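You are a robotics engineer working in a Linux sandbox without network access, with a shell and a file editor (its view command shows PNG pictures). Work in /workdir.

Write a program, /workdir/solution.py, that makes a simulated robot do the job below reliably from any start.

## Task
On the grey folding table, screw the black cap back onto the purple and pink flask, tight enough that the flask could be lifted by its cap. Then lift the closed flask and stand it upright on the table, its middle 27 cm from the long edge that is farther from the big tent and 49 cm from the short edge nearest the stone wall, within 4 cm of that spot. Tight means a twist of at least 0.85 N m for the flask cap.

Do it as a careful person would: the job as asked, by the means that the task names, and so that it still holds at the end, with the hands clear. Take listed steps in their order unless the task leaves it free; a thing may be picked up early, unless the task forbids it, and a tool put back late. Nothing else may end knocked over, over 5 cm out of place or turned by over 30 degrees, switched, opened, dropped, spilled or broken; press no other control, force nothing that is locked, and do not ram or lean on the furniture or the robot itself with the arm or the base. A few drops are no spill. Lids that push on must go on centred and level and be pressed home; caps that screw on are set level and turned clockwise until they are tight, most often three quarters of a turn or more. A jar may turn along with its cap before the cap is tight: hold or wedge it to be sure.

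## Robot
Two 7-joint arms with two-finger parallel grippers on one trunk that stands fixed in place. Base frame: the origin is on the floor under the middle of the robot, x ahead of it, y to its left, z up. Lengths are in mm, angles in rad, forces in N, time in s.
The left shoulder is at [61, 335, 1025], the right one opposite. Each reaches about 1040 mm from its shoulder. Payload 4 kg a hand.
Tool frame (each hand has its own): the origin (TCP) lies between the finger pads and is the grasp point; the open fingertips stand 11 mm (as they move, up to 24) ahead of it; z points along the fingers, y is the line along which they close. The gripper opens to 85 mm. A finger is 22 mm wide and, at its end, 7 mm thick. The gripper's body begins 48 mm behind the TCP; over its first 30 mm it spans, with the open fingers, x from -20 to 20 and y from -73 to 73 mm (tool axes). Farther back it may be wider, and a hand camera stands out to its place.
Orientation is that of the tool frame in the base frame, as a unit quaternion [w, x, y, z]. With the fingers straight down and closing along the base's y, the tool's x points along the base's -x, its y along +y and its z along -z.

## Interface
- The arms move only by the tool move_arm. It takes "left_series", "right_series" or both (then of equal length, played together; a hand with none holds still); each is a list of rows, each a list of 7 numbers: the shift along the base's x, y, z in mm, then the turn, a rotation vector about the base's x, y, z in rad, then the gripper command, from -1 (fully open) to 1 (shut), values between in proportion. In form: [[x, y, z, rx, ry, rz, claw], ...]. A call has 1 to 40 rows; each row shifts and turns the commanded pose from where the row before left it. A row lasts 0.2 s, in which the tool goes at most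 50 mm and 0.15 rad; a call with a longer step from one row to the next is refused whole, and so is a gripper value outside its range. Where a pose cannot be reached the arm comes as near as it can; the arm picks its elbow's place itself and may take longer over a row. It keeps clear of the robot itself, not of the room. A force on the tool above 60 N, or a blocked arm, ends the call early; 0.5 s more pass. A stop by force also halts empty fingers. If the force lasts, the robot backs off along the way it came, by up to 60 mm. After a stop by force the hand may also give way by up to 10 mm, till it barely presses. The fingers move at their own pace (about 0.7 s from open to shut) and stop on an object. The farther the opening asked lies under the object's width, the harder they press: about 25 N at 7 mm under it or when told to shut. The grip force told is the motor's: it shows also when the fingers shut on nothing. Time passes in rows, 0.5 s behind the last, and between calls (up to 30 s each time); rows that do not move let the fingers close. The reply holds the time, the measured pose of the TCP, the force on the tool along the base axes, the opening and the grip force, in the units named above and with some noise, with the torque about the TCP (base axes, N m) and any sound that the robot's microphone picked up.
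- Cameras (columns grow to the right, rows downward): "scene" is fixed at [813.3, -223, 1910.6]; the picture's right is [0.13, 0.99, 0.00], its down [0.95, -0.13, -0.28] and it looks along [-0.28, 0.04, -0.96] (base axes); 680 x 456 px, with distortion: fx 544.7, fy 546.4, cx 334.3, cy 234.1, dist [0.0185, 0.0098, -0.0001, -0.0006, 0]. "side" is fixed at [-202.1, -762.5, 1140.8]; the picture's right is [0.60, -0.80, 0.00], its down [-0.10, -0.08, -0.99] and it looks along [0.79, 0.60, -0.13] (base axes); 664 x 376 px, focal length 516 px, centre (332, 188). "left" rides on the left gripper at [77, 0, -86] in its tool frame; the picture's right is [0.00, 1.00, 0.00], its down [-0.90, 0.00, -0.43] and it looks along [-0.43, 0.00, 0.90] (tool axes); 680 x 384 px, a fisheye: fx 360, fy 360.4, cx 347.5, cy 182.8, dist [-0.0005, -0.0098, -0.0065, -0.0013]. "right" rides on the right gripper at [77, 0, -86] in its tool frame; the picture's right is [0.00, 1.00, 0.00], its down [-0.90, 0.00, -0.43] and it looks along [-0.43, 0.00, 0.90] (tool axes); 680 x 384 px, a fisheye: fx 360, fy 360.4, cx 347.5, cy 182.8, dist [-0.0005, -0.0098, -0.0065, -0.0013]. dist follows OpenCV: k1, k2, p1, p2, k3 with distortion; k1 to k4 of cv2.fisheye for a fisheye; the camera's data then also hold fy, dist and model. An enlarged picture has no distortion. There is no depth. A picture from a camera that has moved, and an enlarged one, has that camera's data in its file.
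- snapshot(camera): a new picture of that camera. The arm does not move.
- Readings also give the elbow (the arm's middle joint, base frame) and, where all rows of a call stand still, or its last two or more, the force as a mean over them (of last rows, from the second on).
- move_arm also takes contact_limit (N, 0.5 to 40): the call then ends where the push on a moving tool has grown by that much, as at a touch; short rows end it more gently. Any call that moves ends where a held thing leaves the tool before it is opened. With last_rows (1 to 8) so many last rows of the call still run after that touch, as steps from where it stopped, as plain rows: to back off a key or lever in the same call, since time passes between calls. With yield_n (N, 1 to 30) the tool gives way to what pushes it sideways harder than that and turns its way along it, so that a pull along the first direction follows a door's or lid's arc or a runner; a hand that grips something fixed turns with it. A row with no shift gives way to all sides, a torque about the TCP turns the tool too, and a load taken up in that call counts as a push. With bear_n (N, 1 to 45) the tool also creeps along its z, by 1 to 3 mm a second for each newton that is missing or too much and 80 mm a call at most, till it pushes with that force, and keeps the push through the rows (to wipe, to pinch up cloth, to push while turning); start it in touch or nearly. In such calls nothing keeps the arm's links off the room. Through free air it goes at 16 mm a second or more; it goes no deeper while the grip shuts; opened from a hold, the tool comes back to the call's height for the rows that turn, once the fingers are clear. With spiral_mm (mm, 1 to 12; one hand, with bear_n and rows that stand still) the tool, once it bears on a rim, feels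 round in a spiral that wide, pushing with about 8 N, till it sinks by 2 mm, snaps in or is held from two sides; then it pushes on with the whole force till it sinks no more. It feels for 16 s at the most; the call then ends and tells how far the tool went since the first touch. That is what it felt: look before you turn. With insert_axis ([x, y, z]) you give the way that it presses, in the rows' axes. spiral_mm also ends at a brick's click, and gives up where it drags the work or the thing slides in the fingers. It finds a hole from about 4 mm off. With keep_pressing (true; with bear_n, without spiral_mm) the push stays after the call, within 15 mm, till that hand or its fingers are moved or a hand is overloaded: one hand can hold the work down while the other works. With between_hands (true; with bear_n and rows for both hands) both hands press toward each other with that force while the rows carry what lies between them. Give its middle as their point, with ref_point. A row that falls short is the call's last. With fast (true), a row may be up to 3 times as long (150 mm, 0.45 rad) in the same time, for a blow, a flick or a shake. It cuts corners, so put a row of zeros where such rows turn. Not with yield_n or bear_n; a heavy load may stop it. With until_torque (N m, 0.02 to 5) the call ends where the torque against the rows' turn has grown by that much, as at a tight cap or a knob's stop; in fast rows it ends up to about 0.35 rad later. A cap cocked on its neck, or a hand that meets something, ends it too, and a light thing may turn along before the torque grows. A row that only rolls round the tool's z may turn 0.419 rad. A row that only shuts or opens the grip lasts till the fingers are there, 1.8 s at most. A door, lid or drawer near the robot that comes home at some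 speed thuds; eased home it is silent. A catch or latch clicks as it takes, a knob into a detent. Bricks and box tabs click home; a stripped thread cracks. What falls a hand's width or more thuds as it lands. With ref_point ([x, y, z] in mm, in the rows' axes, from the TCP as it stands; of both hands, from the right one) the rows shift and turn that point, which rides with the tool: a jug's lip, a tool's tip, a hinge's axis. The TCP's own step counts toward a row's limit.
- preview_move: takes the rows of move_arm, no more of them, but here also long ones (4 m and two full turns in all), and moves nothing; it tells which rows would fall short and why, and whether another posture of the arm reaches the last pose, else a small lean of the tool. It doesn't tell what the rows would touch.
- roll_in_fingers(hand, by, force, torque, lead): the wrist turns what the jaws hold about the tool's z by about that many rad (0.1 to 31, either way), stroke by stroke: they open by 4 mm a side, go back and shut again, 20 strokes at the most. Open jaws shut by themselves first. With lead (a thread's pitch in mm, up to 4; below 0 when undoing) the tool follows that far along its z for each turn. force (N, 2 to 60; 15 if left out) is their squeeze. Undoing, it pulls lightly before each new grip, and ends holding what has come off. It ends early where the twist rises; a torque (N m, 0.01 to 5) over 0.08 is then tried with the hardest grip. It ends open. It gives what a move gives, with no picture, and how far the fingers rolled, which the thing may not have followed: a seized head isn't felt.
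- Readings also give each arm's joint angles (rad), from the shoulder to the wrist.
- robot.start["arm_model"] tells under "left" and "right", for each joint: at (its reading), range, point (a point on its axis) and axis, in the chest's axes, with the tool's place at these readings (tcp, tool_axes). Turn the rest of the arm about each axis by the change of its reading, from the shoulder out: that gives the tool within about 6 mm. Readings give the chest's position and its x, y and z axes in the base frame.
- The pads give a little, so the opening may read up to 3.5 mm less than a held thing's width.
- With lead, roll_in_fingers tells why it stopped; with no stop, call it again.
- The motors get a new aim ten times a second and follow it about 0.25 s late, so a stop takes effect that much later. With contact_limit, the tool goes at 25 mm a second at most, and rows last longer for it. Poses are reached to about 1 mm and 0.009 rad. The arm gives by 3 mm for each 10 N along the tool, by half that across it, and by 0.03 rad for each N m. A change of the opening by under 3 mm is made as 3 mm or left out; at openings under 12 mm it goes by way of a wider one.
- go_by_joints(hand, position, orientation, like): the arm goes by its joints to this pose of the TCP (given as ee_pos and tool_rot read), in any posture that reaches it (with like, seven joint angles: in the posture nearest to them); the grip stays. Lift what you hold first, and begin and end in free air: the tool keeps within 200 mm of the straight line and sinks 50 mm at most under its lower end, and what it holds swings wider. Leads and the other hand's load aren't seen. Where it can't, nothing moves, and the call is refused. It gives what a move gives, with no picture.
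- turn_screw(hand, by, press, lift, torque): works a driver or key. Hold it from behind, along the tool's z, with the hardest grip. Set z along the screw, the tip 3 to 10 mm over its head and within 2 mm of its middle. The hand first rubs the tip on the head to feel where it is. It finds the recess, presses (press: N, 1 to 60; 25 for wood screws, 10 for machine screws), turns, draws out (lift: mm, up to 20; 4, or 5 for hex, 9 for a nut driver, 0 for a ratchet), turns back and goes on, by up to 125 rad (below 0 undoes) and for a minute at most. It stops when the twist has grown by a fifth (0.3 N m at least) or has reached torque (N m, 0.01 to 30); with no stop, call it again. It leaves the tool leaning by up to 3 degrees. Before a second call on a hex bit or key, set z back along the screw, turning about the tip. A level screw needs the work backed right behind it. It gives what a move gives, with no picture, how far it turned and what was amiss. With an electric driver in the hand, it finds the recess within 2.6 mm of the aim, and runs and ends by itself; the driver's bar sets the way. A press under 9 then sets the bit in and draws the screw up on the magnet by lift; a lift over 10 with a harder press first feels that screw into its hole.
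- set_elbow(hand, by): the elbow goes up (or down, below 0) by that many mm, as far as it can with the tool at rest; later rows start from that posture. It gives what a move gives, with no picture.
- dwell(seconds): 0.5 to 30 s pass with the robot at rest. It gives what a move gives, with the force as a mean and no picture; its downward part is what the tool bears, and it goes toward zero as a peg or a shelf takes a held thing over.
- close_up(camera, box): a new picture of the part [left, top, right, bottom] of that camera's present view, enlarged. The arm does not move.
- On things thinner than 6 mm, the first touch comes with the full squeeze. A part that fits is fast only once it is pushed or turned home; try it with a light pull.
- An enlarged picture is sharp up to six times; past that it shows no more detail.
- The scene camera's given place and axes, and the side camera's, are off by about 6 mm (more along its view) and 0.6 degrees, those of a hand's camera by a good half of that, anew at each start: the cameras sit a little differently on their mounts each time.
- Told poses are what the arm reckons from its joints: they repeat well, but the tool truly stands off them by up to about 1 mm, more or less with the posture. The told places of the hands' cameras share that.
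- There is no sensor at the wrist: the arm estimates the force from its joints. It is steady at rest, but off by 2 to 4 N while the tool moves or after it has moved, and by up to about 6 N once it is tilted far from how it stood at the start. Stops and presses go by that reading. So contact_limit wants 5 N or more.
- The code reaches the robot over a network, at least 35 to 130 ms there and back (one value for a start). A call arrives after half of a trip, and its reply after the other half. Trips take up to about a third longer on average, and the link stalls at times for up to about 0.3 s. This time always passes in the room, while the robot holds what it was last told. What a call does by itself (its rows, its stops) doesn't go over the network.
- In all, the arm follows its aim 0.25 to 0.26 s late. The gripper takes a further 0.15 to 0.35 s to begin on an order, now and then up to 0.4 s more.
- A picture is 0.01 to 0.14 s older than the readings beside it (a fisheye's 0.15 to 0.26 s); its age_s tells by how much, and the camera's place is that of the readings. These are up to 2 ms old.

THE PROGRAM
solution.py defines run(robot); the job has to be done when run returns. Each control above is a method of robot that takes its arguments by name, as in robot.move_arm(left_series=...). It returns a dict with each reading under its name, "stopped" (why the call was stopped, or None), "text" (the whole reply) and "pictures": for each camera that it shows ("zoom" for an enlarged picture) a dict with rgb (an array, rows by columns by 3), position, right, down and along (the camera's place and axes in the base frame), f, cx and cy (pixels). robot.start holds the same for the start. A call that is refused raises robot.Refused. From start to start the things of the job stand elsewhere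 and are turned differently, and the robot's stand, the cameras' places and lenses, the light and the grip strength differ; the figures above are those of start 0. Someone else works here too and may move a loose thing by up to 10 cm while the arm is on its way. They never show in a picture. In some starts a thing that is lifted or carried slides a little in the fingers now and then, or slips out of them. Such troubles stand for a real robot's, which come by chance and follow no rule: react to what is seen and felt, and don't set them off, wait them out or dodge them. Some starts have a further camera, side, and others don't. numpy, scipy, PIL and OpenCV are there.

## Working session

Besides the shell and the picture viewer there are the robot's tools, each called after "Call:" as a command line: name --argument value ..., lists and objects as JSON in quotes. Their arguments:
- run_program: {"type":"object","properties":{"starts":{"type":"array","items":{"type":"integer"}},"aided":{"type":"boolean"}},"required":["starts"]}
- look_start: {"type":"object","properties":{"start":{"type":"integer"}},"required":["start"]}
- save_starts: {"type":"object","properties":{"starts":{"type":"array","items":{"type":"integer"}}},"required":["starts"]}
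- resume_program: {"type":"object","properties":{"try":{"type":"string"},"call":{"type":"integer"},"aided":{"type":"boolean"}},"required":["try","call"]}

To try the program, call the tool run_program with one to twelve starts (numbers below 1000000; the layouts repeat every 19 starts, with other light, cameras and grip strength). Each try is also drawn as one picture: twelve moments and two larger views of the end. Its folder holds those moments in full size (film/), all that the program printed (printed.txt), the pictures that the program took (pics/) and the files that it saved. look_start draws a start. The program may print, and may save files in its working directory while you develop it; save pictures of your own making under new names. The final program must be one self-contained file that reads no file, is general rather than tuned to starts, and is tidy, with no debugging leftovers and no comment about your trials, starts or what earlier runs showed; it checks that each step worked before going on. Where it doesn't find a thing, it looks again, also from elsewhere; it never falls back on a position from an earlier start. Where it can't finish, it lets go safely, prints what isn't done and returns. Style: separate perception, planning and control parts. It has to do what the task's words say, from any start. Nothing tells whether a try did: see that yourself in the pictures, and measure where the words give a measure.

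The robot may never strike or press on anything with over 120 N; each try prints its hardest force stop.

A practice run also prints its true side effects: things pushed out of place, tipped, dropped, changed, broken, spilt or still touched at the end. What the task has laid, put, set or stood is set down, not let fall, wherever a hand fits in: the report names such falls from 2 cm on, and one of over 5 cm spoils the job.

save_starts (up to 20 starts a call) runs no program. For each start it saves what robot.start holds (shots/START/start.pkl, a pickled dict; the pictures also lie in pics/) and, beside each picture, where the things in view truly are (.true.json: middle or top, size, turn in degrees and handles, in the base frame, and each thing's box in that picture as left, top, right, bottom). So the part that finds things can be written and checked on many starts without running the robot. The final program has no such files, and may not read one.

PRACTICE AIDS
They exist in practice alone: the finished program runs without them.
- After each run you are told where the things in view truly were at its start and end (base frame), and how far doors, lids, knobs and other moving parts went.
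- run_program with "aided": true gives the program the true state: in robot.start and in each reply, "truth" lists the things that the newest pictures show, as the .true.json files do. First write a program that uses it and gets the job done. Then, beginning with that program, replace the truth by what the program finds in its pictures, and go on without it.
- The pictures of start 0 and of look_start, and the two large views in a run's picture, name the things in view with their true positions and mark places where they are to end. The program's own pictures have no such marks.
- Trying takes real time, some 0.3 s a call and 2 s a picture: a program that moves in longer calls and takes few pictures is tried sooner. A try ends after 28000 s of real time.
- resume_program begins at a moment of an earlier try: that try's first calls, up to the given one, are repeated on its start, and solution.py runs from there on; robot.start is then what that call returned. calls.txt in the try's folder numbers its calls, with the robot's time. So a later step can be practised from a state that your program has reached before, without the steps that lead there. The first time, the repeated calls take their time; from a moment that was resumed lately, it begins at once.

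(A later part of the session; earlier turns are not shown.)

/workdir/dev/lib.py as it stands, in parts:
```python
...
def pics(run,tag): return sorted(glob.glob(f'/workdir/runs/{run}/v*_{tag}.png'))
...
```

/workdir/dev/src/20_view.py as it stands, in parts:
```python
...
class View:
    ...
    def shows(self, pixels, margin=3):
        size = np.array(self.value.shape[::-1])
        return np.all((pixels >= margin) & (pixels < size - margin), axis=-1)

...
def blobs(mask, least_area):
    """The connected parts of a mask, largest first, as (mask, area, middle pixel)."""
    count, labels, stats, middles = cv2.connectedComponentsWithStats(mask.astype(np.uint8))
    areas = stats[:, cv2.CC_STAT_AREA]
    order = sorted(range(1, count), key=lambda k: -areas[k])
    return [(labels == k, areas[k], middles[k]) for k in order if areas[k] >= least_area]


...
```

```bash
cd /workdir/dev; cat kin.py ctl2.py exp6.py lib.py t3.py cam.py mont.py
```

```text
import numpy as np
from scipy.spatial.transform import Rotation as Rot
def rodrigues(axis, angle):
    x, y, z = axis
    K = np.array([[0, -z, y], [z, 0, -x], [-y, x, 0]])
    return np.eye(3) + np.sin(angle) * K + (1 - np.cos(angle)) * (K @ K)
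def tool_axes(azimuth, lean, camera_out=True):
    """Fingers lean from straight down toward the azimuth; jaws level."""
    h = np.array([np.cos(azimuth), np.sin(azimuth), 0.0])
    z = np.sin(lean) * h - np.cos(lean) * np.array([0,0,1.])
    x = np.cos(lean) * h + np.sin(lean) * np.array([0,0,1.])
    if not camera_out: x = -x
    return np.column_stack([x, np.cross(z, x), z])
class Kin:
    def __init__(s, start, hand):
        m = start['arm_model'][hand]
        C = np.array(start['chest axes']).T; o = np.array(start['chest position'])
        s.at = np.array(m['at']); s.lo, s.hi = np.array(m['range']).T
        s.points = np.array(m['point']) @ C.T + o
        a = np.array(m['axis']) @ C.T; s.axes = a / np.linalg.norm(a, axis=1, keepdims=True)
        s.tcp = C @ m['tcp'] + o; s.R0 = C @ np.array(m['tool_axes']).T
    def fk(s, q):
        R = np.eye(3); t = np.zeros(3); P = []; A = []
        for p, a, d in zip(s.points, s.axes, q - s.at):
            P.append(R @ p + t); A.append(R @ a)
            Rj = rodrigues(a, d); t = R @ (p - Rj @ p) + t; R = R @ Rj
        return R @ s.tcp + t, R @ s.R0, np.array(P), np.array(A)
    def ik(s, p, R, q, it=80, margin=0.05):
        q = np.array(q, float)
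        for _ in range(it):
            p1, R1, P, A = s.fk(q)
            e = np.r_[(p - p1) / 300, Rot.from_matrix(R @ R1.T).as_rotvec()]
            if np.abs(e).max() < 2e-3: return q
            J = np.vstack([np.cross(A, p1 - P).T / 300, A.T])
            free=np.ones(7,bool)
            for _ in range(2):
                Jf=J*free
                dq = Jf.T @ np.linalg.solve(Jf @ Jf.T + 2e-3 * np.eye(6), e)
                free&=~(((q<=s.lo+margin)&(dq<0))|((q>=s.hi-margin)&(dq>0)))
            q = np.clip(q + dq * min(1, 0.4 / np.abs(dq).max()), s.lo + margin, s.hi - margin)
        return None
import json
UP=np.array([0,0,1.])
LOG=open('log.txt','w')
def log(*a): print(*a,file=LOG,flush=True)
def quat_matrix(q): return Rot.from_quat([q[1],q[2],q[3],q[0]]).as_matrix()
def matrix_quat(R):
    x,y,z,w=Rot.from_matrix(R).as_quat(); return [w,x,y,z]
def claw_for(opening): return float(np.clip(1-2*opening/85,-1,1))
def wrap(a): return (a+np.pi)%(2*np.pi)-np.pi
def pose(p,az,lean,back=0): return np.r_[np.array(p)-tool_axes(az,lean)[:,2]*back,az,lean]
def lifted(p,h): return p+[0,0,h,0,0]
def trs(r): return [(t['centre'],t['yaw'],t['tilt']) for t in r.get('truth',[]) if 'flask' in t['name']]
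class Rig:
    def __init__(s,robot):
        s.robot=robot; s.state=dict(robot.start); s.n=0; s.pics=[]
    def call(s,name,**kw):
        r=getattr(s.robot,name)(**kw); s.n+=1
        s.state.update({k:v for k,v in r.items()})
        return r
class Arm:
    def __init__(s,rig,name):
        s.rig=rig; s.name=name; s.kin=Kin(MODEL,name); s.claw=1.0 if s.get('grasp_force')>5 else claw_for(s.opening); s.az=0
    def get(s,k): return s.rig.state[s.name+'_'+k]
    pos=property(lambda s:np.array(s.get('ee_pos')))
    rot=property(lambda s:quat_matrix(s.get('tool_rot')))
    q=property(lambda s:np.array(s.get('joint angles')))
    opening=property(lambda s:s.get('opening'))
    @property
    def pose(s):
        R=s.rot; s.az+=wrap(np.arctan2(R[0,1],-R[1,1])-s.az)
        return np.r_[s.pos,s.az,np.arctan2(R[2,0],-R[2,2])]
    def log(s,tag,r):
        extra=[l[:110] for l in r['text'].split('\n') if not l.startswith(('clock','left_','right_','chest')) and 'joints allow' not in l]
        log(f"#{s.rig.n} t={s.rig.state['clock']} {tag} {s.name[0]}",s.pose,'F',s.get('force'),'Mz',s.get('moment')[2],'op',s.opening,'q7',round(s.q[6],2),trs(r),*extra)
    def rows(s,rows,tag='rows',**kw):
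        r=s.rig.call('move_arm',**{s.name+'_series':[[float(v) for v in row] for row in rows]},**kw); s.log(tag,r); return r
    def move(s,*way,speed=200,spin=0.65,tag='move',**kw):
        pts=np.array([s.pose,*way]); d=np.diff(pts,axis=0)
        cost=np.maximum(np.linalg.norm(d[:,:3],axis=1)/speed,np.linalg.norm(d[:,3:],axis=1)/spin)/0.2+1e-6
        S=np.r_[0,np.cumsum(cost)]; n=int(S[-1])+1
        k=np.ones(1) if n<2 else np.r_[0.33,0.67,np.ones(n-1),0.67,0.33]
        u=np.cumsum(k)/k.sum()*S[-1]
        path=np.column_stack([np.interp(u,S,c) for c in pts.T])
        p,R=s.pos,s.rot; rows=[]
        for w in path:
            R1=tool_axes(*w[3:]); rows.append([*(w[:3]-p),*Rot.from_matrix(R1@R.T).as_rotvec(),s.claw]); p,R=w[:3],R1
        for i in range(0,len(rows),40):
            s.az=(path[i][3]+path[i:i+40][-1][3])/2
            r=s.rows(rows[i:i+40],tag,**kw)
            if r['stopped']: break
        return r
    def grip(s,opening):
        s.claw=claw_for(opening); return s.rows([[0]*6+[s.claw]]*2,'grip')
    def jump(s,w,seed):
        R=tool_axes(*w[3:]); q=s.kin.ik(w[:3],R,seed); s.az=w[3]
        r=s.rig.call('go_by_joints',hand=s.name,position=[float(v) for v in w[:3]],orientation=[float(v) for v in matrix_quat(R)],like=[float(v) for v in q]); s.log('jump',r); log(q,s.q)
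    def snap(s,tag,zoom=None):
        s.rig.call('dwell',seconds=0.5)
        if zoom: r=s.rig.call('close_up',camera=s.name,box=zoom); p=r['pictures']['zoom']
        else: r=s.rig.call('snapshot',camera=s.name); p=r['pictures'][s.name]
        s.log('pic '+tag,r)
        import cv2
        name=f'v{s.rig.n:03d}_{tag}'
        cv2.imwrite(name+'.png',p['rgb'][:,:,::-1])
        meta={k:(v.tolist() if hasattr(v,'tolist') else v) for k,v in p.items() if k!='rgb'}
        meta.update(tcp=s.pos.tolist(),rot=s.rot.tolist(),opening=s.opening,hand=s.name,truth=r.get('truth',[]))
        json.dump(meta,open(name+'.json','w'))
        return r
def tr(r,name):
    return [t for t in r['truth'] if t['name']==name][0]
np.set_printoptions(precision=2,suppress=True,linewidth=160)
def capof(r):
    t=tr(r,'flask cap'); a=np.radians(t['yaw']); c=np.array(t['centre'])-9.5*np.array([np.cos(a),np.sin(a),0]); c[2]=720
    return c,(a)%(2*np.pi)-np.pi
def flaskof(r):
    F=np.array(tr(r,'drinking flask')['centre']); F[2]=720; return F
Z=[170,40,520,383]
def grasp(c,az,lean): return pose(c+UP*(10*np.cos(lean)+11*np.sin(lean)+2.5),az,lean,11)
def back(w,d): return pose(w[:3],w[3],w[4],d)
def run(robot):
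    try: run1(robot)
    except Exception as e: print('EXC',repr(e))
def run1(robot):
    g=Rig(robot); L=Arm(g,'left'); Rr=Arm(g,'right')
    LR=pose([600,120,1100],0,0.85); RR=pose([560,-380,1120],0.5,1.0)
    Rr.jump(RR,[-0.2,0.3,-0.2,2,0.9,-0.3,0.0]); Rr.snap('rready'); Rr.snap('rcal',Z)
    L.jump(LR,[0.3,0.3,0,1.5,0,0.5,-0.3]); r=L.snap('lready'); L.snap('lcal',Z)
    for attempt in range(3):
        c,az=capof(r)
        if np.hypot(c[0]-690,c[1]-300)<60: break
        az=(az+0.3+np.pi/2)%np.pi-np.pi/2-0.3; az+=np.clip(-0.4-az,-0.3,0.3)
        lean=0.5 if np.hypot(c[0]-61,c[1]-335)<820 else 0.8
        L.move(back(grasp(c,az,lean),250),back(grasp(c,az,lean),130)); c,_=capof(L.snap('capfar',Z))
        L.move(back(grasp(c,az,lean),70)); c,_=capof(L.snap('capnear',Z))
        L.move(back(grasp(c,az,lean),20)); L.move(grasp(c,az,lean),speed=40,contact_limit=10)
        L.grip(0)
        G=grasp(np.array([690,300,720.]),0,0.5)
        r=L.move(lifted(L.pose,20),lifted(G,20),speed=150)
        if not r['stopped']: L.move(lifted(G,-5),speed=25,contact_limit=6)
        else: print('cap lost in fetch',trs(r))
        L.grip(85); L.move(lifted(L.pose,150),pose([640,250,1060],0,0.6)); r=L.snap('lsurvey')
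    az=0.9; ln=np.pi/2-0.1; F=flaskof(r)
    H=lambda b:pose(F+UP*112,az,ln,b)
    Rr.move(lifted(H(170),270)); F=flaskof(Rr.snap('flaskhigh'))
    Rr.move(H(170)); F=flaskof(Rr.snap('flaskfar')); Rr.snap('flaskfarz',[130,0,560,383])
    Rr.move(H(75)); F=flaskof(Rr.snap('flasknear',[130,0,560,383]))
    Rr.move(H(0),speed=80); Rr.grip(0); Rr.snap('flaskheld',[130,0,560,383])
    W=pose([650,100,832],az,ln)
    Rr.move(lifted(Rr.pose,25),speed=60)
    r=Rr.move(lifted(W,25),speed=120); Rr.snap('flaskcarried',[130,0,560,383])
    if g.state['right_force'][2]<-1: Rr.move(lifted(Rr.pose,-35),speed=20,contact_limit=6)
    Rr.grip(85); w=Rr.pose; w[2]=832; Rr.move(w); Rr.grip(0)
    W=np.r_[Rr.pos[:2],720]
    L.move(pose(W+UP*285,0,0.15)); r=L.snap('mouth',Z); W=flaskof(r); c,az=capof(r)
    az=(az+np.pi/2)%np.pi-np.pi/2
    L.move(lifted(grasp(c,az,0),260),lifted(grasp(c,az,0),60)); c,_=capof(L.snap('capvert',Z))
    L.move(lifted(grasp(c,az,0),15)); L.move(grasp(c,az,0),speed=40,contact_limit=10)
    L.grip(0); L.snap('capheld',Z)
    top=pose(W+UP*(217+23.5),az,0); top[3]=1.9
    w=lifted(L.pose,250); w[3]=(az+1.9)/2
    r=L.move(w,lifted(top,30),lifted(top,8),speed=220)
    L.snap('capover',Z)
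    if L.opening<45: print('cap lost high',trs(g.state)); L.move(lifted(L.pose,60)); L.snap('lost'); return
    L.move(lifted(top,-18),speed=20,contact_limit=7)
    if L.pos[2]>952: L.rows([[0]*6+[1]]*3,'spiral',bear_n=8,spiral_mm=5); print('spiral')
    L.snap('capon',Z)
    if L.pos[2]>952: print('not seated'); return
    r=L.rows([[0,0,0,0,0,-0.2,1]]*int((2.95-L.q[6])/0.2),'turn',bear_n=8,until_torque=0.4)
    print('turned',L.pose,r['stopped'] is not None)
    L.grip(85); L.move(lifted(L.pose,70)); L.snap('closed',Z)
import glob,json,sys,numpy as np,cv2,pickle,os
DEBUG={}
CAMERA_AIM=np.array([-0.43,0,0.903]); PAD_T=6.5; PAD_Z=11.
for f in sorted(glob.glob('/workdir/dev/src/[012]*.py')): exec(compile(open(f).read(),f,'exec'))
np.set_printoptions(precision=2,suppress=True,linewidth=170)
def loadv(png):
    p=json.load(open(png[:-4]+'.json')); p['rgb']=cv2.imread(png)[:,:,::-1].copy(); return p
def pics(run,tag): return sorted(glob.glob(f'/workdir/runs/{run}/v*_{tag}.png'))
def tru(p,name):
    l=[t for t in p['truth'] if t['name']==name]; return l[0] if l else None
RUNS=[f'011_start{s}' for s in (1,2,3,5,6,7,9,11,13,14,17,18)]
_m={}
def mount_of(run,hand):
    if (run,hand) not in _m:
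        p=loadv(pics(run,hand[0]+'cal')[0]); _m[run,hand]=measure_mount(View(p),np.array(p['tcp']),np.array(p['rot']),p['opening'])
    return _m[run,hand]
def cview(f):
    p=loadv(f); v=View(p); run=f.split('/')[-2]
    v.position,v.axes=corrected(v.position,v.axes,np.array(p['rot']),mount_of(run,p['hand'])); return v,p
def draw(v,parts,pix=None,crop=None,s=2):
    im=cv2.resize((255*(v.rgb[:,:,::-1]/255.)**0.7).astype(np.uint8),None,fx=s,fy=s)
    H=v.hulls(parts)
    for h in H: cv2.polylines(im,[np.round(h*s+(s-1)/2).astype(np.int32)],True,(0,255,255),1)
    if pix is not None:
        for u in pix: cv2.circle(im,tuple(np.round(u*s+(s-1)/2).astype(int)),1,(0,0,255),-1)
    a=np.vstack(H)*s; c=(a.min(0)+a.max(0))/2; r=(a.max(0)-a.min(0)).max()*0.62
    return cv2.getRectSubPix(im,(int(2*r),int(2*r)),(float(c[0]),float(c[1])))
from lib import *
from mont import mont
def capparts(x):
    R,H,w,t=x[:4]; line=np.reshape(x[4:],(-1,2))
    parts=[np.vstack([ring(R,0),ring(R,H)])]
    a=np.arange(8)*np.pi/4
    knot=np.array([(t*np.cos(k),s*w,t*np.sin(k)) for k in a for s in (-1,1)])
    for p,q in zip(line,line[1:]):
        parts.append(np.vstack([knot+[p[0],0,p[1]],knot+[q[0],0,q[1]]]))
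    return parts
def place(parts,c,R): return [p@R.T+c for p in parts]
data=[]
for run in RUNS[:4]+RUNS[5:9]:
    for tag in ['capnear','capvert','flasknear']:
        v,p=cview(pics(run,tag)[-1]); t=tru(p,'flask cap'); a=np.radians(t['yaw'])
        c=np.array(t['centre'])-9.5*heading(a); c[2]=720
        u=v.project(c+UP*12); s=v.scale_at(c); Y,X=np.mgrid[:680,:680]; d=np.hypot(X-u[0],Y-u[1])/s
        core=np.median(v.value[d<12]); shade=np.percentile(v.value[(d>32)&(d<50)],30)
        m=(v.value<core+0.5*(shade-core))&(d<62)
        k=int(s*2.2)|1
        if k>1: m=cv2.morphologyEx(m.astype(np.uint8),cv2.MORPH_OPEN,cv2.getStructuringElement(2,(k,k)))
        b=[b for b in blobs(m,50) if b[0][int(u[1]),int(u[0])]][0][0]
        data.append((v,c,a,border_pixels(v,b,120),p,tag))
x0=np.array([25,21,3,3, -8,21, 22,50, 32,52, 40,45, 40,36, 23,20.])
N=len(x0)
def res1(x,y,d): v,c,a,px=d[:4]; return np.r_[v.outline_error(place(capparts(x),c+y[:3],turn(UP,a+y[3]/50)),px),y*1.0]
def jac(g,x): r0=g(x); return np.column_stack([(g(x+0.05*e)-r0)/0.05 for e in np.eye(len(x))])
x=x0.copy(); Y=np.zeros((len(data),4))
for it in range(5):
    for i,d in enumerate(data):
        g=lambda y:res1(x,y,d); Y[i]=least_squares(g,Y[i],loss='cauchy',f_scale=1.,jac=lambda y:jac(g,y),max_nfev=10).x
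    g=lambda x:np.concatenate([res1(x,y,d) for y,d in zip(Y,data)]+[0.5*(x-x0)])
    x=least_squares(g,x,loss='cauchy',f_scale=1.,jac=lambda y:jac(g,y),max_nfev=6).x
print(x); a=np.vstack(capparts(x)); print(a.min(0),a.max(0)); ims=[]
for y,d in zip(Y,data):
    v,c,a,px,p,tag=d; g=lambda y:res1(x,y,d)[:-4]; s=least_squares(g,y,loss='cauchy',f_scale=1.,jac=lambda y:jac(g,y)); y=s.x
    if tag!='flasknear': print(tag,y,np.mean(np.abs(s.fun)<1.5).round(2),end='\n' if tag=='capvert' else '  ')
    ims.append(draw(v,place(capparts(x),c+Y[len(ims)][:3],turn(UP,a+y[3]/50)),px,s=2 if tag!='flasknear' else 6))
mont(ims[:6]+ims[12:18],6,260,'m.png')
from scipy.spatial import ConvexHull
P=np.vstack(capparts(x)); h=ConvexHull(P)
for com in ([3,0,17],[5,0,19]):
    seen=[]
    for e,s in zip(h.equations,h.simplices):
        n=e[:3]; q=com-n*(n@com+e[3]); T=P[s]; w=np.linalg.lstsq(np.c_[T[1]-T[0],T[2]-T[0]],q-T[0],rcond=None)[0]
        if w.min()>=0 and w.sum()<=1 and n[1]>=0: seen.append((round(np.degrees(np.arccos(-n[2]))),round(np.degrees(np.arctan2(n[1],n[0]))),round(-(n@com+e[3]),1)))
    print([tuple(map(float,s)) for s in sorted(seen)])
import numpy as np,cv2,pickle,json,glob
from PIL import Image
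class Cam:
    def __init__(s,p):
        s.rgb=p.get('rgb'); s.pos=np.array(p['position'],float)
        s.R=np.array([p['right'],p['down'],p['along']],float)
        s.f=p['f']; s.fy=p.get('fy',p['f']); s.cx=p['cx']; s.cy=p['cy']
        s.model=p.get('model'); s.dist=np.array(p.get('dist',[]),float) if p.get('dist') is not None else np.array([])
        s.K=np.array([[s.f,0,s.cx],[0,s.fy,s.cy],[0,0,1.]])
    def project(s,P):
        P=np.asarray(P,float); q=(P-s.pos)@s.R.T
        x,y,z=q[...,0],q[...,1],q[...,2]
        if s.model=='fisheye':
            r=np.hypot(x,y)+1e-12; t=np.arctan2(r,z); k=s.dist; t2=t*t
            d=t*(1+t2*(k[0]+t2*(k[1]+t2*(k[2]+t2*k[3]))))
            a,b=x/r*d,y/r*d
        else:
            a,b=x/z,y/z
            if len(s.dist):
                k1,k2,p1,p2,k3=s.dist; r2=a*a+b*b; g=1+r2*(k1+r2*(k2+r2*k3))
                a,b=a*g+2*p1*a*b+p2*(r2+2*a*a), b*g+p1*(r2+2*b*b)+2*p2*a*b
        return np.stack([s.f*a+s.cx,s.fy*b+s.cy],-1)
    def rays(s,uv):
        uv=np.asarray(uv,float).reshape(-1,1,2)
        if s.model=='fisheye': n=cv2.fisheye.undistortPoints(uv,s.K,s.dist)
        else: n=cv2.undistortPoints(uv,s.K,s.dist if len(s.dist) else None)
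        d=np.c_[n.reshape(-1,2),np.ones(len(uv))]@s.R
        return d/np.linalg.norm(d,axis=1,keepdims=True)
    def on_z(s,uv,z):
        d=s.rays(uv); return s.pos+d*((z-s.pos[2])/d[:,2])[:,None]
def start(i): return pickle.load(open(f'/workdir/shots/{i}/start.pkl','rb'))
def truth(i):
    th={}
    for f in glob.glob(f'/workdir/shots/{i}/pics/*.true.json'):
        for t in json.load(open(f))['things']: th[t['name']]=t
    return th
def load(png):
    p=json.load(open(png[:-4]+'.json')); p['rgb']=np.array(Image.open(png).convert('RGB')); return p
def ortho(c,z,x0,x1,y0,y1,res):
    X,Y=np.meshgrid(np.arange(x1,x0,-res),np.arange(y1,y0,-res),indexing='ij')
    uv=c.project(np.stack([X,Y,np.full_like(X,z,dtype=float)],-1)).astype(np.float32)
    return cv2.remap(c.rgb,uv[...,0],uv[...,1],cv2.INTER_LINEAR)
import sys,cv2,numpy as np
def mont(ims,cols,w,name):
    out=[]
    for im in ims:
        lab=None
        if isinstance(im,str): lab='/'.join(im.split('/')[-3::2]); im=cv2.imread(im)
        im=cv2.resize(im,(w,int(im.shape[0]*w/im.shape[1])),interpolation=cv2.INTER_AREA)
        if lab: cv2.putText(im,lab,(3,14),0,0.45,(0,255,255),1)
        out.append(im)
    rows=[]
    for r in range(0,len(out),cols):
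        row=out[r:r+cols]; h=max(i.shape[0] for i in row)
        c=np.zeros((h,w*cols,3),np.uint8)
        for k,i in enumerate(row): c[:i.shape[0],k*w:(k+1)*w]=i
        rows.append(c)
    cv2.imwrite(name,np.vstack(rows))
if __name__=='__main__': mont(sys.argv[3:],int(sys.argv[1]),int(sys.argv[2]),'/workdir/dev/m.png')
```

```bash
cd /workdir/dev; python - <<'E'
s=open('t3.py').read()
s=s.replace("b=[b for b in blobs(m,50) if b[0][int(u[1]),int(u[0])]][0][0]\n","b=[b for b in blobs(m,50) if v.shows(u) and b[0][int(u[1]),int(u[0])]]\n        if not b: print('skip',run,tag); continue\n        b=b[0][0]\n")
s=s.replace("for tag in ['capnear','capvert','flasknear']:","for tag in ['capnear','capvert','flasknear']:\n        if not pics(run,tag): continue")
open('t3.py','w').write(s)
E
time python t3.py
```

```text
skip 011_start7 flasknear
skip 011_start11 flasknear
[ 25.06  20.55   3.72  -0.13 -19.89  21.79  17.54  53.32  31.44  51.44  38.54  43.48  41.14  44.13  26.4   17.35]
[-25.06 -25.06   0.  ] [41.27 25.06 53.45]
capnear [-1.31 -2.35 -0.79 -0.43] 0.94  capvert [ 0.55 -1.75 -0.7  -0.42] 0.79
capnear [-0.33 -0.38 -0.12 -0.08] 0.97  capvert [ 0.76 -0.09  0.39  0.06] 0.81
capnear [-1.73 -0.42 -0.89 -0.09] 0.97  capvert [-0.62 -0.62  0.09 -0.55] 0.75
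capnear [-0.02  0.66  1.36 -0.  ] 0.97  capvert [ 0.81  0.93  1.52 -0.21] 0.73
capnear [-0.57 -0.42 -0.33 -0.41] 0.88  capvert [ 0.49  0.25 -0.23 -0.54] 0.63
capnear [-1.03  0.29 -1.73 -0.26] 0.89  capvert [-0.53 -0.11 -0.2  -0.3 ] 0.72
capnear [-1.19 -0.09 -0.75 -0.19] 0.95  capvert [-1.26 -0.34  0.38 -0.03] 0.78
capnear [-0.15 -0.02  0.21  0.06] 0.94  capvert [-0.17 -0.14  0.86  0.71] 0.77
[(0.0, 0.0, 17.0), (70.0, 0.0, 26.6), (70.0, 5.0, 26.5), (70.0, 15.0, 26.5), (72.0, 25.0, 26.4), (90.0, 58.0, 23.5), (90.0, 135.0, 27.1), (90.0, 145.0, 27.4), (90.0, 155.0, 27.7), (90.0, 165.0, 27.9), (90.0, 175.0, 28.0), (100.0, 65.0, 24.0), (121.0, 85.0, 23.0), (142.0, 180.0, 20.0)]
[(0.0, 0.0, 19.0), (70.0, 0.0, 25.4), (70.0, 5.0, 25.4), (70.0, 15.0, 25.4), (72.0, 25.0, 25.2), (90.0, 58.0, 22.4), (90.0, 155.0, 29.5), (90.0, 165.0, 29.8), (90.0, 175.0, 29.9), (100.0, 65.0, 22.8), (121.0, 85.0, 21.8), (125.0, 95.0, 21.8), (142.0, 180.0, 19.6)]
numpy/_core/fromnumeric.py:3860: RuntimeWarning: Mean of empty slice.
  return _methods._mean(a, axis=axis, dtype=dtype,
numpy/_core/_methods.py:144: RuntimeWarning: invalid value encountered in divide
  ret = ret.dtype.type(ret / rcount)

real	0m9.340s
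user	0m11.281s
sys	0m0.182s
```

View /workdir/dev/m.png

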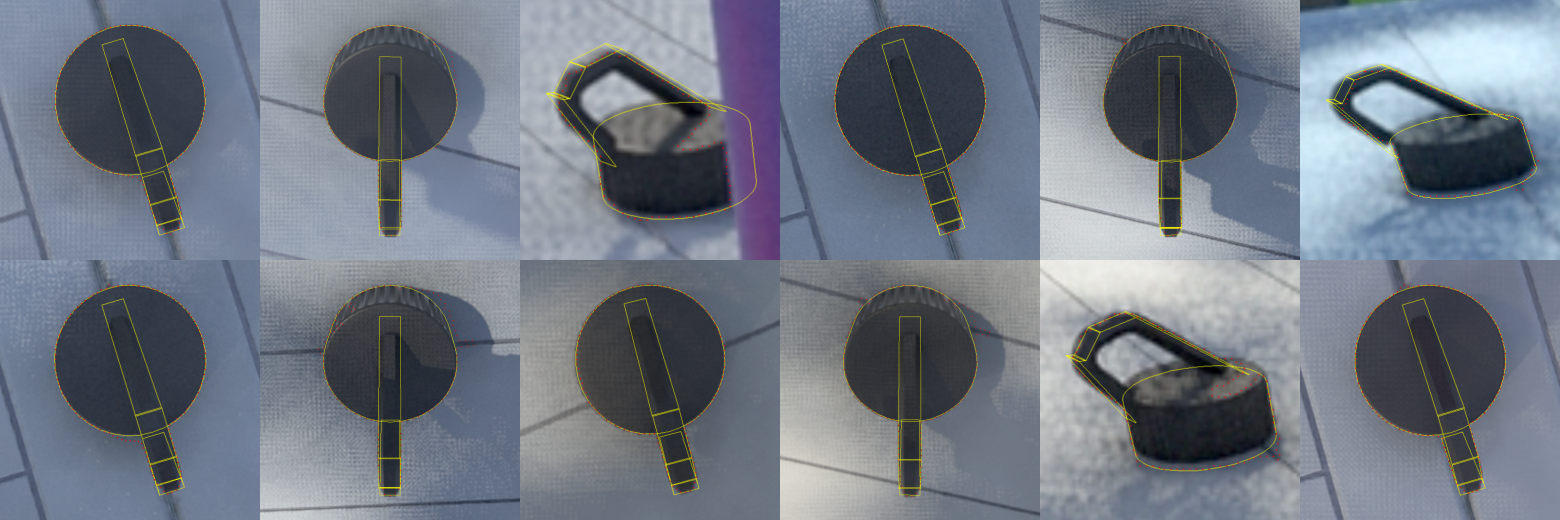

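```bash
cd /workdir/dev; python mont.py 3 560 ../shots/{1,5,9}/pics/000_left.png ../runs/011_start{1,5,9}/v*_lready.png ../runs/011_start{1,5,9}/v*_rready.png ../shots/{1,5,9}/pics/000_scene.png
```

```text
(no output)
```

View /workdir/dev/m.png

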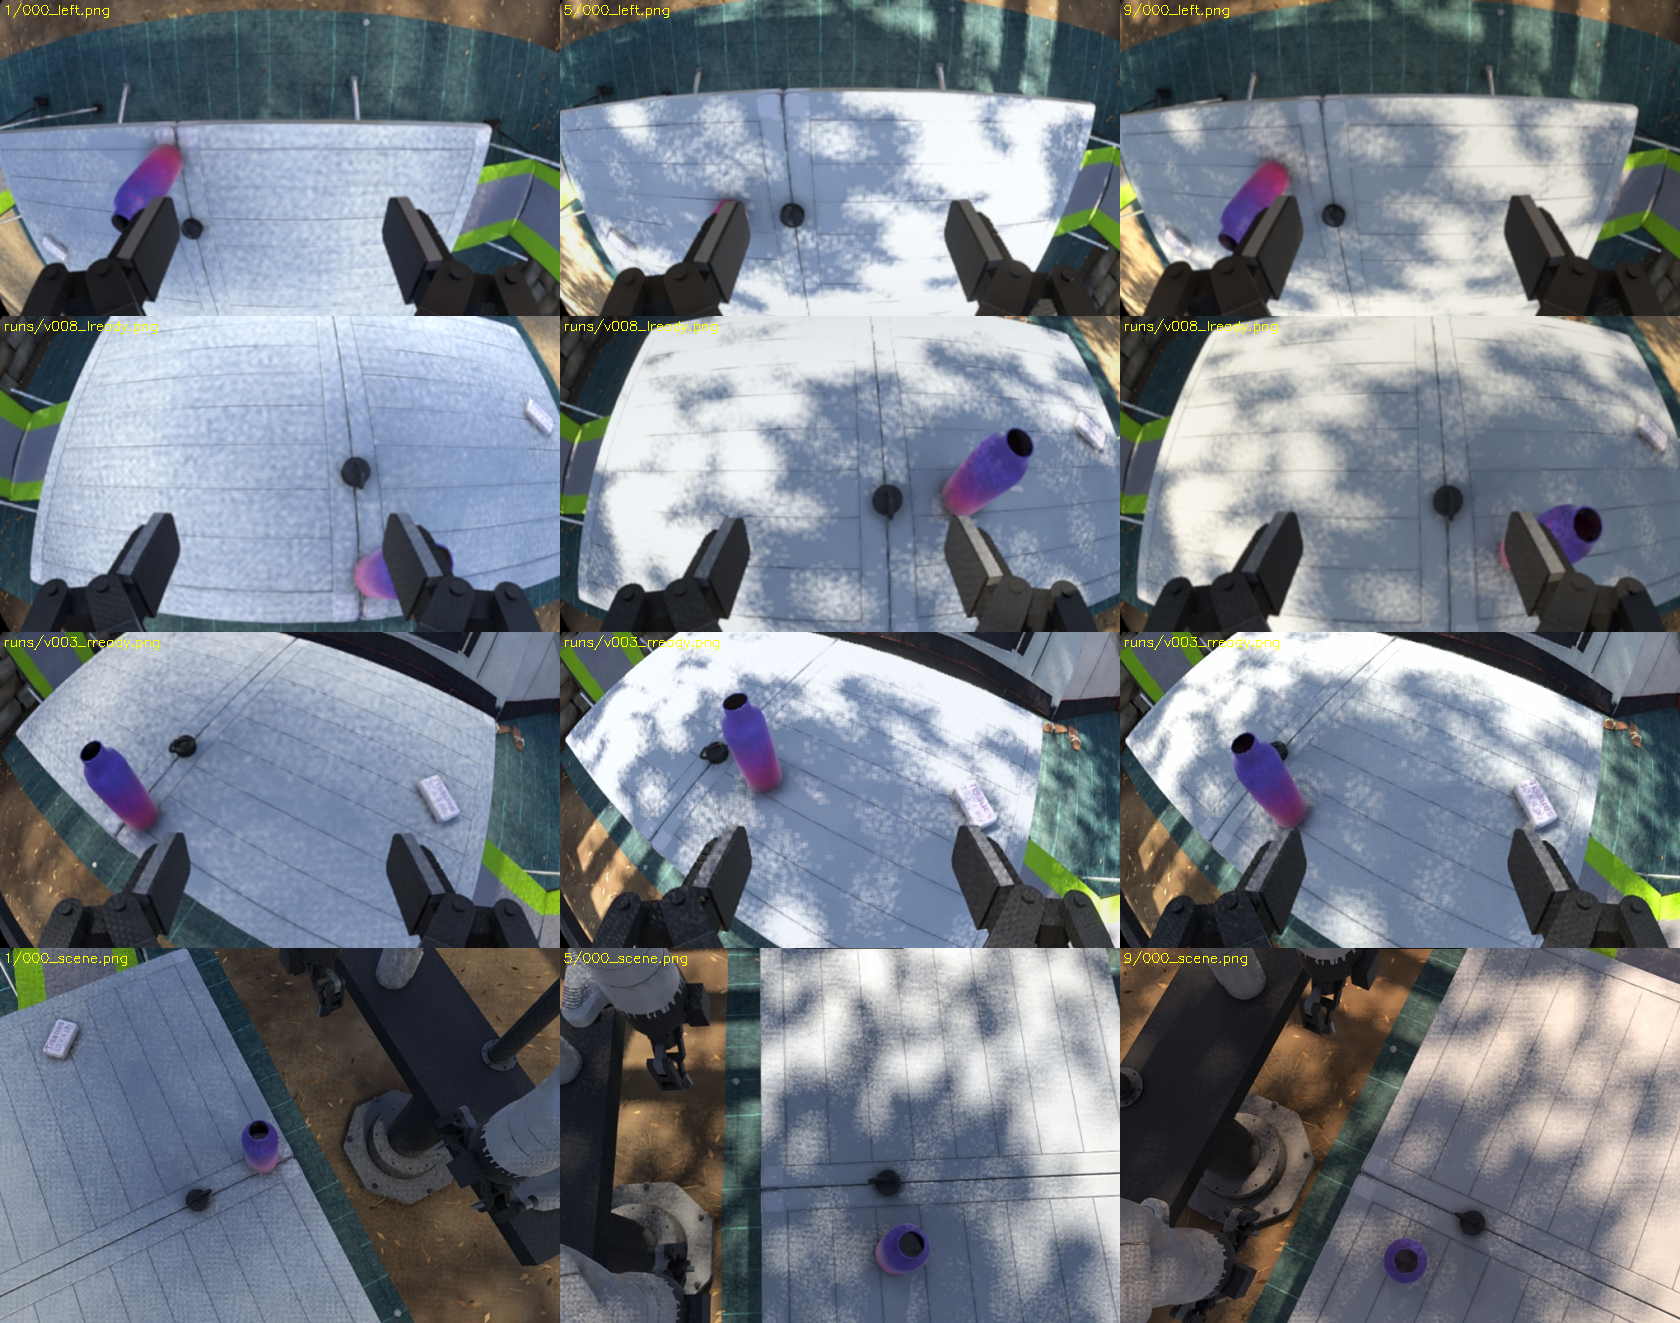

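```bash
cd /workdir/dev; python mont.py 6 280 ../runs/011_start{1,3,5,9,13,18}/v*_mouth.png ../runs/011_start{1,3,5,9,13,18}/v*_capheld.png ../runs/011_start{1,3,5,9,13,18}/v*_capover.png ../runs/011_start{1,3,5,9,13,18}/v*_capon.png ../runs/011_start{1,3,5,9,13,18}/v*_closed.png; ls ../runs/011_start*/v*capon.png; cat ../runs/011_start18/log.txt | cut -c1-220
```

```text
../runs/011_start1/v066_capon.png
../runs/011_start11/v066_capon.png
../runs/011_start13/v065_capon.png
../runs/011_start14/v065_capon.png
../runs/011_start18/v065_capon.png
../runs/011_start2/v065_capon.png
../runs/011_start3/v065_capon.png
../runs/011_start5/v065_capon.png
../runs/011_start6/v065_capon.png
../runs/011_start7/v064_capon.png
../runs/011_start9/v080_capon.png
#1 t=12.3 jump r [ 559.9 -380.3 1120.     0.5    1. ] F [-2.0, 1.7, 0.0] Mz -0.38 op 85.2 q7 -1.34 [([636.0, -115.0, 828.0], -2.0, 0)]
[-0.9   0.14 -0.37  1.96  1.96 -0.86 -1.35] [-0.81  0.13 -0.26  1.96  1.95 -0.87 -1.34]
#3 t=13.4 pic rready r [ 560.  -380.1 1120.2    0.5    1. ] F [-2.2, 1.6, 0.0] Mz -0.39 op 85.2 q7 -1.34 [([636.0, -115.0, 828.0], -2.0, 0)] taken
#5 t=14.6 pic rcal r [ 560.  -380.1 1120.2    0.5    1. ] F [-2.1, 1.6, 0.0] Mz -0.38 op 85.2 q7 -1.34 [([636.0, -115.0, 828.0], -2.0, 0)] 1.57 times; it has an f, cx and cy of its own
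#6 t=26.0 jump l [ 600.2   120.   1100.1     0.      0.85] F [-0.4, 1.1, 1.1] Mz -0.17 op 85.2 q7 -1.11 [([636.0, -115.0, 828.0], -2.0, 0), ([721.0, 0.0, 747.0], 180.0, 0)]
[ 0.96  0.21  0.44  1.81  0.73  0.5  -1.09] [ 0.9   0.21  0.37  1.8   0.74  0.52 -1.11]
#8 t=27.1 pic lready l [ 600.    119.9  1100.3     0.      0.85] F [-0.3, 1.2, 1.3] Mz -0.15 op 85.2 q7 -1.11 [([636.0, -115.0, 828.0], -2.0, 0), ([721.0, 0.0, 747.0], 180.0, 0)] taken
#10 t=28.3 pic lcal l [ 600.    119.9  1100.2     0.      0.85] F [-0.3, 1.2, 1.4] Mz -0.16 op 85.2 q7 -1.11 [([636.0, -115.0, 828.0], -2.0, 0), ([721.0, 0.0, 747.0], 180.0, 0)] 1.57 times; it has an f, cx and cy of its 
#11 t=31.1 move l [666.2  20.1 860.   -0.3   0.5] F [-1.6, -1.7, 1.4] Mz -0.02 op 85.2 q7 -0.41 [([636.0, -115.0, 828.0], -2.0, 0), ([721.0, 0.0, 747.0], 180.0, 0)]
#13 t=32.2 pic capfar l [665.8  20.3 860.2  -0.3   0.5] F [-1.6, -1.4, 1.0] Mz -0.02 op 85.2 q7 -0.41 [([636.0, -115.0, 828.0], -2.0, 0), ([721.0, 0.0, 747.0], 180.0, 0)] 1.57 times; it has an f, cx and cy of its own
#14 t=34.0 move l [693.4  11.8 807.9  -0.3   0.5] F [-0.7, -0.9, 2.8] Mz 0.11 op 85.2 q7 -0.42 [([636.0, -115.0, 828.0], -2.0, 0), ([721.0, 0.0, 747.0], 180.0, 0)]
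#16 t=35.1 pic capnear l [693.1  11.8 808.   -0.3   0.5] F [-0.8, -0.8, 2.7] Mz 0.1 op 85.2 q7 -0.42 [([636.0, -115.0, 828.0], -2.0, 0), ([721.0, 0.0, 747.0], 180.0, 0)] 1.57 times; it has an f, cx and cy of its own
#17 t=36.9 move l [716.8   4.  763.   -0.3   0.5] F [-1.1, -1.8, 2.2] Mz 0.1 op 85.2 q7 -0.41 [([636.0, -115.0, 828.0], -2.0, 0), ([721.0, 0.0, 747.0], 180.0, 0)]
#18 t=38.7 move l [725.8    1.9  746.3   -0.31   0.5 ] F [-1.6, -2.0, 0.6] Mz 0.27 op 85.2 q7 -0.39 [([636.0, -115.0, 828.0], -2.0, 0), ([721.0, 0.0, 747.0], 180.0, 0)]
#19 t=41.1 grip l [725.6    1.6  746.7   -0.31   0.5 ] F [-1.5, -1.8, -0.1] Mz 0.26 op 49.5 q7 -0.39 [([636.0, -115.0, 828.0], -2.0, 0), ([721.0, 0.0, 747.0], -180.0, 0)]
#20 t=44.5 move l [684.9  299.4  766.5    0.     0.49] F [0.3, 0.8, 0.7] Mz -0.15 op 49.5 q7 -0.3 [([636.0, -115.0, 828.0], -2.0, 0), ([679.0, 296.0, 766.0], -158.0, 2)]
#21 t=46.7 move l [684.9 299.9 748.5   0.    0.5] F [-1.7, -1.5, 2.4] Mz 0.09 op 49.5 q7 -0.3 [([636.0, -115.0, 828.0], -2.0, 0), ([679.0, 297.0, 748.0], -158.0, 2)] stopped in row 8 (left hand): the force on the tool ch
#22 t=48.3 grip l [684.8 300.  748.5   0.    0.5] F [-1.7, -1.5, 1.8] Mz 0.1 op 85.2 q7 -0.3 [([636.0, -115.0, 828.0], -2.0, 0), ([680.0, 297.0, 747.0], -158.0, 0)]
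#23 t=51.3 move l [ 640.3   249.8  1060.5    -0.      0.61] F [-0.8, -0.8, 0.0] Mz -0.01 op 85.2 q7 -0.35 [([636.0, -115.0, 828.0], -2.0, 0), ([680.0, 297.0, 747.0], -158.0, 0)]
#25 t=52.5 pic lsurvey l [ 640.3   250.1  1060.4     0.      0.61] F [-0.8, -0.6, 0.2] Mz -0.01 op 85.2 q7 -0.35 [([636.0, -115.0, 828.0], -2.0, 0), ([680.0, 297.0, 747.0], -158.0, 0)] taken
#26 t=54.8 move r [ 530.6  -246.8  1119.4     0.9     1.47] F [-2.3, 2.9, -0.9] Mz -0.55 op 85.2 q7 -0.55 [([636.0, -115.0, 828.0], -2.0, 0), ([680.0, 297.0, 747.0], -158.0, 0)]
#28 t=55.9 pic flaskhigh r [ 530.8  -247.3  1119.3     0.9     1.47] F [-2.2, 3.1, -1.1] Mz -0.57 op 85.2 q7 -0.55 [([636.0, -115.0, 828.0], -2.0, 0), ([680.0, 297.0, 747.0], -158.0, 0)] taken
#29 t=58.9 move r [ 531.   -247.3   848.4     0.9     1.47] F [-1.8, 1.3, -0.7] Mz -0.21 op 85.2 q7 0.25 [([636.0, -115.0, 828.0], -2.0, 0), ([680.0, 297.0, 747.0], -158.0, 0)]
#31 t=60.0 pic flaskfar r [ 531.   -247.3   848.8     0.9     1.47] F [-1.9, 1.3, -0.8] Mz -0.21 op 85.2 q7 0.25 [([636.0, -115.0, 828.0], -2.0, 0), ([680.0, 297.0, 747.0], -158.0, 0)] taken
#33 t=61.2 pic flaskfarz r [ 531.   -247.2   848.7     0.9     1.47] F [-2.0, 1.3, -0.8] Mz -0.22 op 85.2 q7 0.25 [([636.0, -115.0, 828.0], -2.0, 0), ([680.0, 297.0, 747.0], -158.0, 0)] 1.20 times; it has an f, cx and cy
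#34 t=63.4 move r [ 589.4  -173.7   838.7     0.9     1.47] F [-1.6, 2.2, -1.2] Mz -0.38 op 85.2 q7 0.26 [([636.0, -115.0, 828.0], -2.0, 0), ([680.0, 297.0, 747.0], -158.0, 0)]
#36 t=64.5 pic flasknear r [ 589.4  -174.    839.      0.9     1.47] F [-1.8, 2.3, -1.2] Mz -0.42 op 85.2 q7 0.26 [([636.0, -115.0, 828.0], -2.0, 0), ([680.0, 297.0, 747.0], -158.0, 0)] 1.20 times; it has an f, cx and cy
#37 t=66.9 move r [ 636.   -114.5   831.7     0.9     1.46] F [-2.1, 1.9, -1.9] Mz -0.33 op 85.2 q7 0.24 [([636.0, -115.0, 828.0], -2.0, 0), ([680.0, 297.0, 747.0], -158.0, 0)]
#38 t=68.8 grip r [ 636.6  -114.7   832.      0.9     1.46] F [-2.1, 2.3, -1.4] Mz -0.37 op 73.5 q7 0.24 [([636.0, -115.0, 828.0], -2.0, 0), ([680.0, 297.0, 747.0], -158.0, 0)]
#40 t=69.9 pic flaskheld r [ 636.6  -114.7   832.      0.9     1.46] F [-1.9, 2.1, -1.2] Mz -0.4 op 73.5 q7 0.24 [([636.0, -115.0, 828.0], -2.0, 0), ([680.0, 297.0, 747.0], -158.0, 0)] 1.20 times; it has an f, cx and cy 
#41 t=71.9 move r [ 636.3  -115.1   857.1     0.9     1.46] F [-2.3, 1.2, -8.8] Mz -0.38 op 73.5 q7 0.22 [([636.0, -116.0, 854.0], -2.0, 0), ([680.0, 297.0, 747.0], -158.0, 0)]
#42 t=74.9 move r [649.9  100.   860.4    0.9    1.47] F [-3.1, -0.7, 2.9] Mz -0.38 op 74.7 q7 0.4 [([644.0, 92.0, 829.0], 6.0, 1), ([680.0, 297.0, 747.0], -158.0, 0)]
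#44 t=76.1 pic flaskcarried r [650.   100.   860.4    0.9    1.47] F [-3.2, -0.5, 2.5] Mz -0.39 op 74.7 q7 0.4 [([644.0, 92.0, 829.0], 6.0, 1), ([680.0, 297.0, 747.0], -158.0, 0)] 1.20 times; it has an f, cx and cy of it
#45 t=78.3 grip r [649.4   99.2  860.5    0.9    1.47] F [-4.1, 0.0, 0.1] Mz -0.42 op 85.2 q7 0.4 [([644.0, 91.0, 829.0], 5.0, 1), ([680.0, 297.0, 747.0], -158.0, 0)]
#46 t=79.1 move r [649.5   99.6  828.7    0.9    1.47] F [-3.5, 0.9, -0.9] Mz -0.42 op 85.2 q7 0.42 [([645.0, 91.0, 829.0], 5.0, 0), ([680.0, 297.0, 747.0], -158.0, 0)]
#47 t=81.1 grip r [650.2   99.5  828.9    0.9    1.47] F [-0.6, 0.9, -1.4] Mz -0.38 op 74.1 q7 0.42 [([644.0, 92.0, 829.0], 7.0, 0), ([680.0, 297.0, 747.0], -158.0, 0)]
#48 t=83.5 move l [ 650.     99.1  1004.5    -0.      0.15] F [-1.6, -1.0, -0.8] Mz -0.03 op 85.2 q7 -0.44 [([644.0, 92.0, 829.0], 7.0, 0), ([680.0, 297.0, 747.0], -158.0, 0)]
#50 t=84.6 pic mouth l [ 650.     99.4  1004.9    -0.      0.15] F [-1.6, -0.8, -0.7] Mz -0.02 op 85.2 q7 -0.44 [([644.0, 92.0, 829.0], 7.0, 0), ([680.0, 297.0, 747.0], -158.0, 0)] 1.57 times; it has an f, cx and cy of i
#51 t=88.2 move l [688.7  300.5  803.5    0.38  -0.  ] F [1.6, -0.2, 0.9] Mz 0.05 op 85.2 q7 -0.44 [([644.0, 92.0, 829.0], 7.0, 0), ([680.0, 297.0, 747.0], -158.0, 0)]
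#53 t=89.3 pic capvert l [689.2  300.2  804.2    0.38  -0.  ] F [1.6, 0.0, 1.0] Mz 0.06 op 85.2 q7 -0.44 [([644.0, 92.0, 829.0], 7.0, 0), ([680.0, 297.0, 747.0], -158.0, 0)] 1.57 times; it has an f, cx and cy of its own
#54 t=91.1 move l [688.   300.5  757.6    0.38  -0.  ] F [0.6, -1.3, 1.8] Mz -0.11 op 85.2 q7 -0.43 [([644.0, 92.0, 829.0], 7.0, 0), ([680.0, 297.0, 747.0], -158.0, 0)]
#55 t=92.7 move l [689.8  301.1  744.1    0.38  -0.01] F [-1.1, -0.2, 0.6] Mz 0.12 op 85.2 q7 -0.43 [([644.0, 92.0, 829.0], 7.0, 0), ([680.0, 297.0, 747.0], -158.0, 0)]
#56 t=95.0 grip l [689.3  300.9  744.1    0.38  -0.  ] F [-0.6, 0.0, 0.9] Mz 0.03 op 49.5 q7 -0.44 [([644.0, 92.0, 829.0], 7.0, 0), ([680.0, 297.0, 747.0], -158.0, 0)]
#58 t=96.1 pic capheld l [689.4  300.9  744.1    0.38  -0.  ] F [-0.8, 0.2, 0.9] Mz 0.04 op 49.5 q7 -0.44 [([644.0, 92.0, 829.0], 7.0, 0), ([680.0, 297.0, 747.0], -158.0, 0)] 1.57 times; it has an f, cx and cy of its own
#59 t=100.1 move l [643.8   90.8  969.     1.9    0.01] F [0.0, -0.2, 2.0] Mz -0.04 op 49.5 q7 -2.17 [([644.0, 92.0, 829.0], 7.0, 0), ([648.0, 81.0, 972.0], -71.0, 1)]
#61 t=101.2 pic capover l [643.8   91.3  968.8    1.9    0.01] F [0.0, -0.3, 1.6] Mz -0.03 op 49.5 q7 -2.17 [([644.0, 92.0, 829.0], 7.0, 0), ([648.0, 81.0, 972.0], -71.0, 1)] 1.57 times; it has an f, cx and cy of its own
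#62 t=103.3 move l [644.1  91.8 960.8   1.9   0. ] F [-0.9, -0.4, 1.0] Mz -0.02 op 49.5 q7 -2.17 [([644.0, 92.0, 829.0], 7.0, 0), ([648.0, 82.0, 964.0], -71.0, 1)] stopped in row 7 (left hand): the force on the tool chan
#63 t=106.3 spiral l [644.7  93.  947.2   1.9  -0. ] F [-1.6, 0.4, 1.8] Mz -0.01 op 49.5 q7 -2.16 [([645.0, 92.0, 829.0], 6.0, 0), ([649.0, 83.0, 950.0], -71.0, 0)] the left tool went since the first touch: [0.6, 1.1, -1
#65 t=107.4 pic capon l [644.7  92.9 947.2   1.9  -0. ] F [-0.9, 0.3, 1.3] Mz 0.01 op 49.5 q7 -2.16 [([645.0, 92.0, 829.0], 6.0, 0), ([649.0, 83.0, 950.0], -71.0, 0)] 1.57 times; it has an f, cx and cy of its own
#66 t=116.2 turn l [644.5  91.8 944.3   3.8  -0. ] F [-0.5, 1.7, 0.8] Mz -0.41 op 49.5 q7 1.89 [([646.0, 93.0, 829.0], 0.0, 0), ([653.0, 98.0, 948.0], 38.0, 0)] stopped in row 23 (left hand): the torque grew by the amoun
#67 t=117.8 grip l [644.4   91.6  944.3    3.81  -0.  ] F [-1.3, 0.5, 1.0] Mz -0.03 op 85.2 q7 1.88 [([646.0, 93.0, 829.0], 0.0, 0), ([653.0, 99.0, 948.0], 38.0, 0)]
#68 t=119.5 move l [ 644.4    91.9  1014.6     3.81    0.  ] F [-0.3, 0.0, -0.5] Mz -0.02 op 85.2 q7 1.93 [([646.0, 93.0, 829.0], 0.0, 0), ([653.0, 99.0, 948.0], 38.0, 0)]
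#70 t=120.6 pic closed l [ 644.5    92.   1014.2     3.81   -0.  ] F [-0.4, 0.2, -0.4] Mz -0.02 op 85.2 q7 1.92 [([646.0, 93.0, 829.0], 0.0, 0), ([653.0, 99.0, 948.0], 38.0, 0)] 1.57 times; it has an f, cx and cy of its 
```

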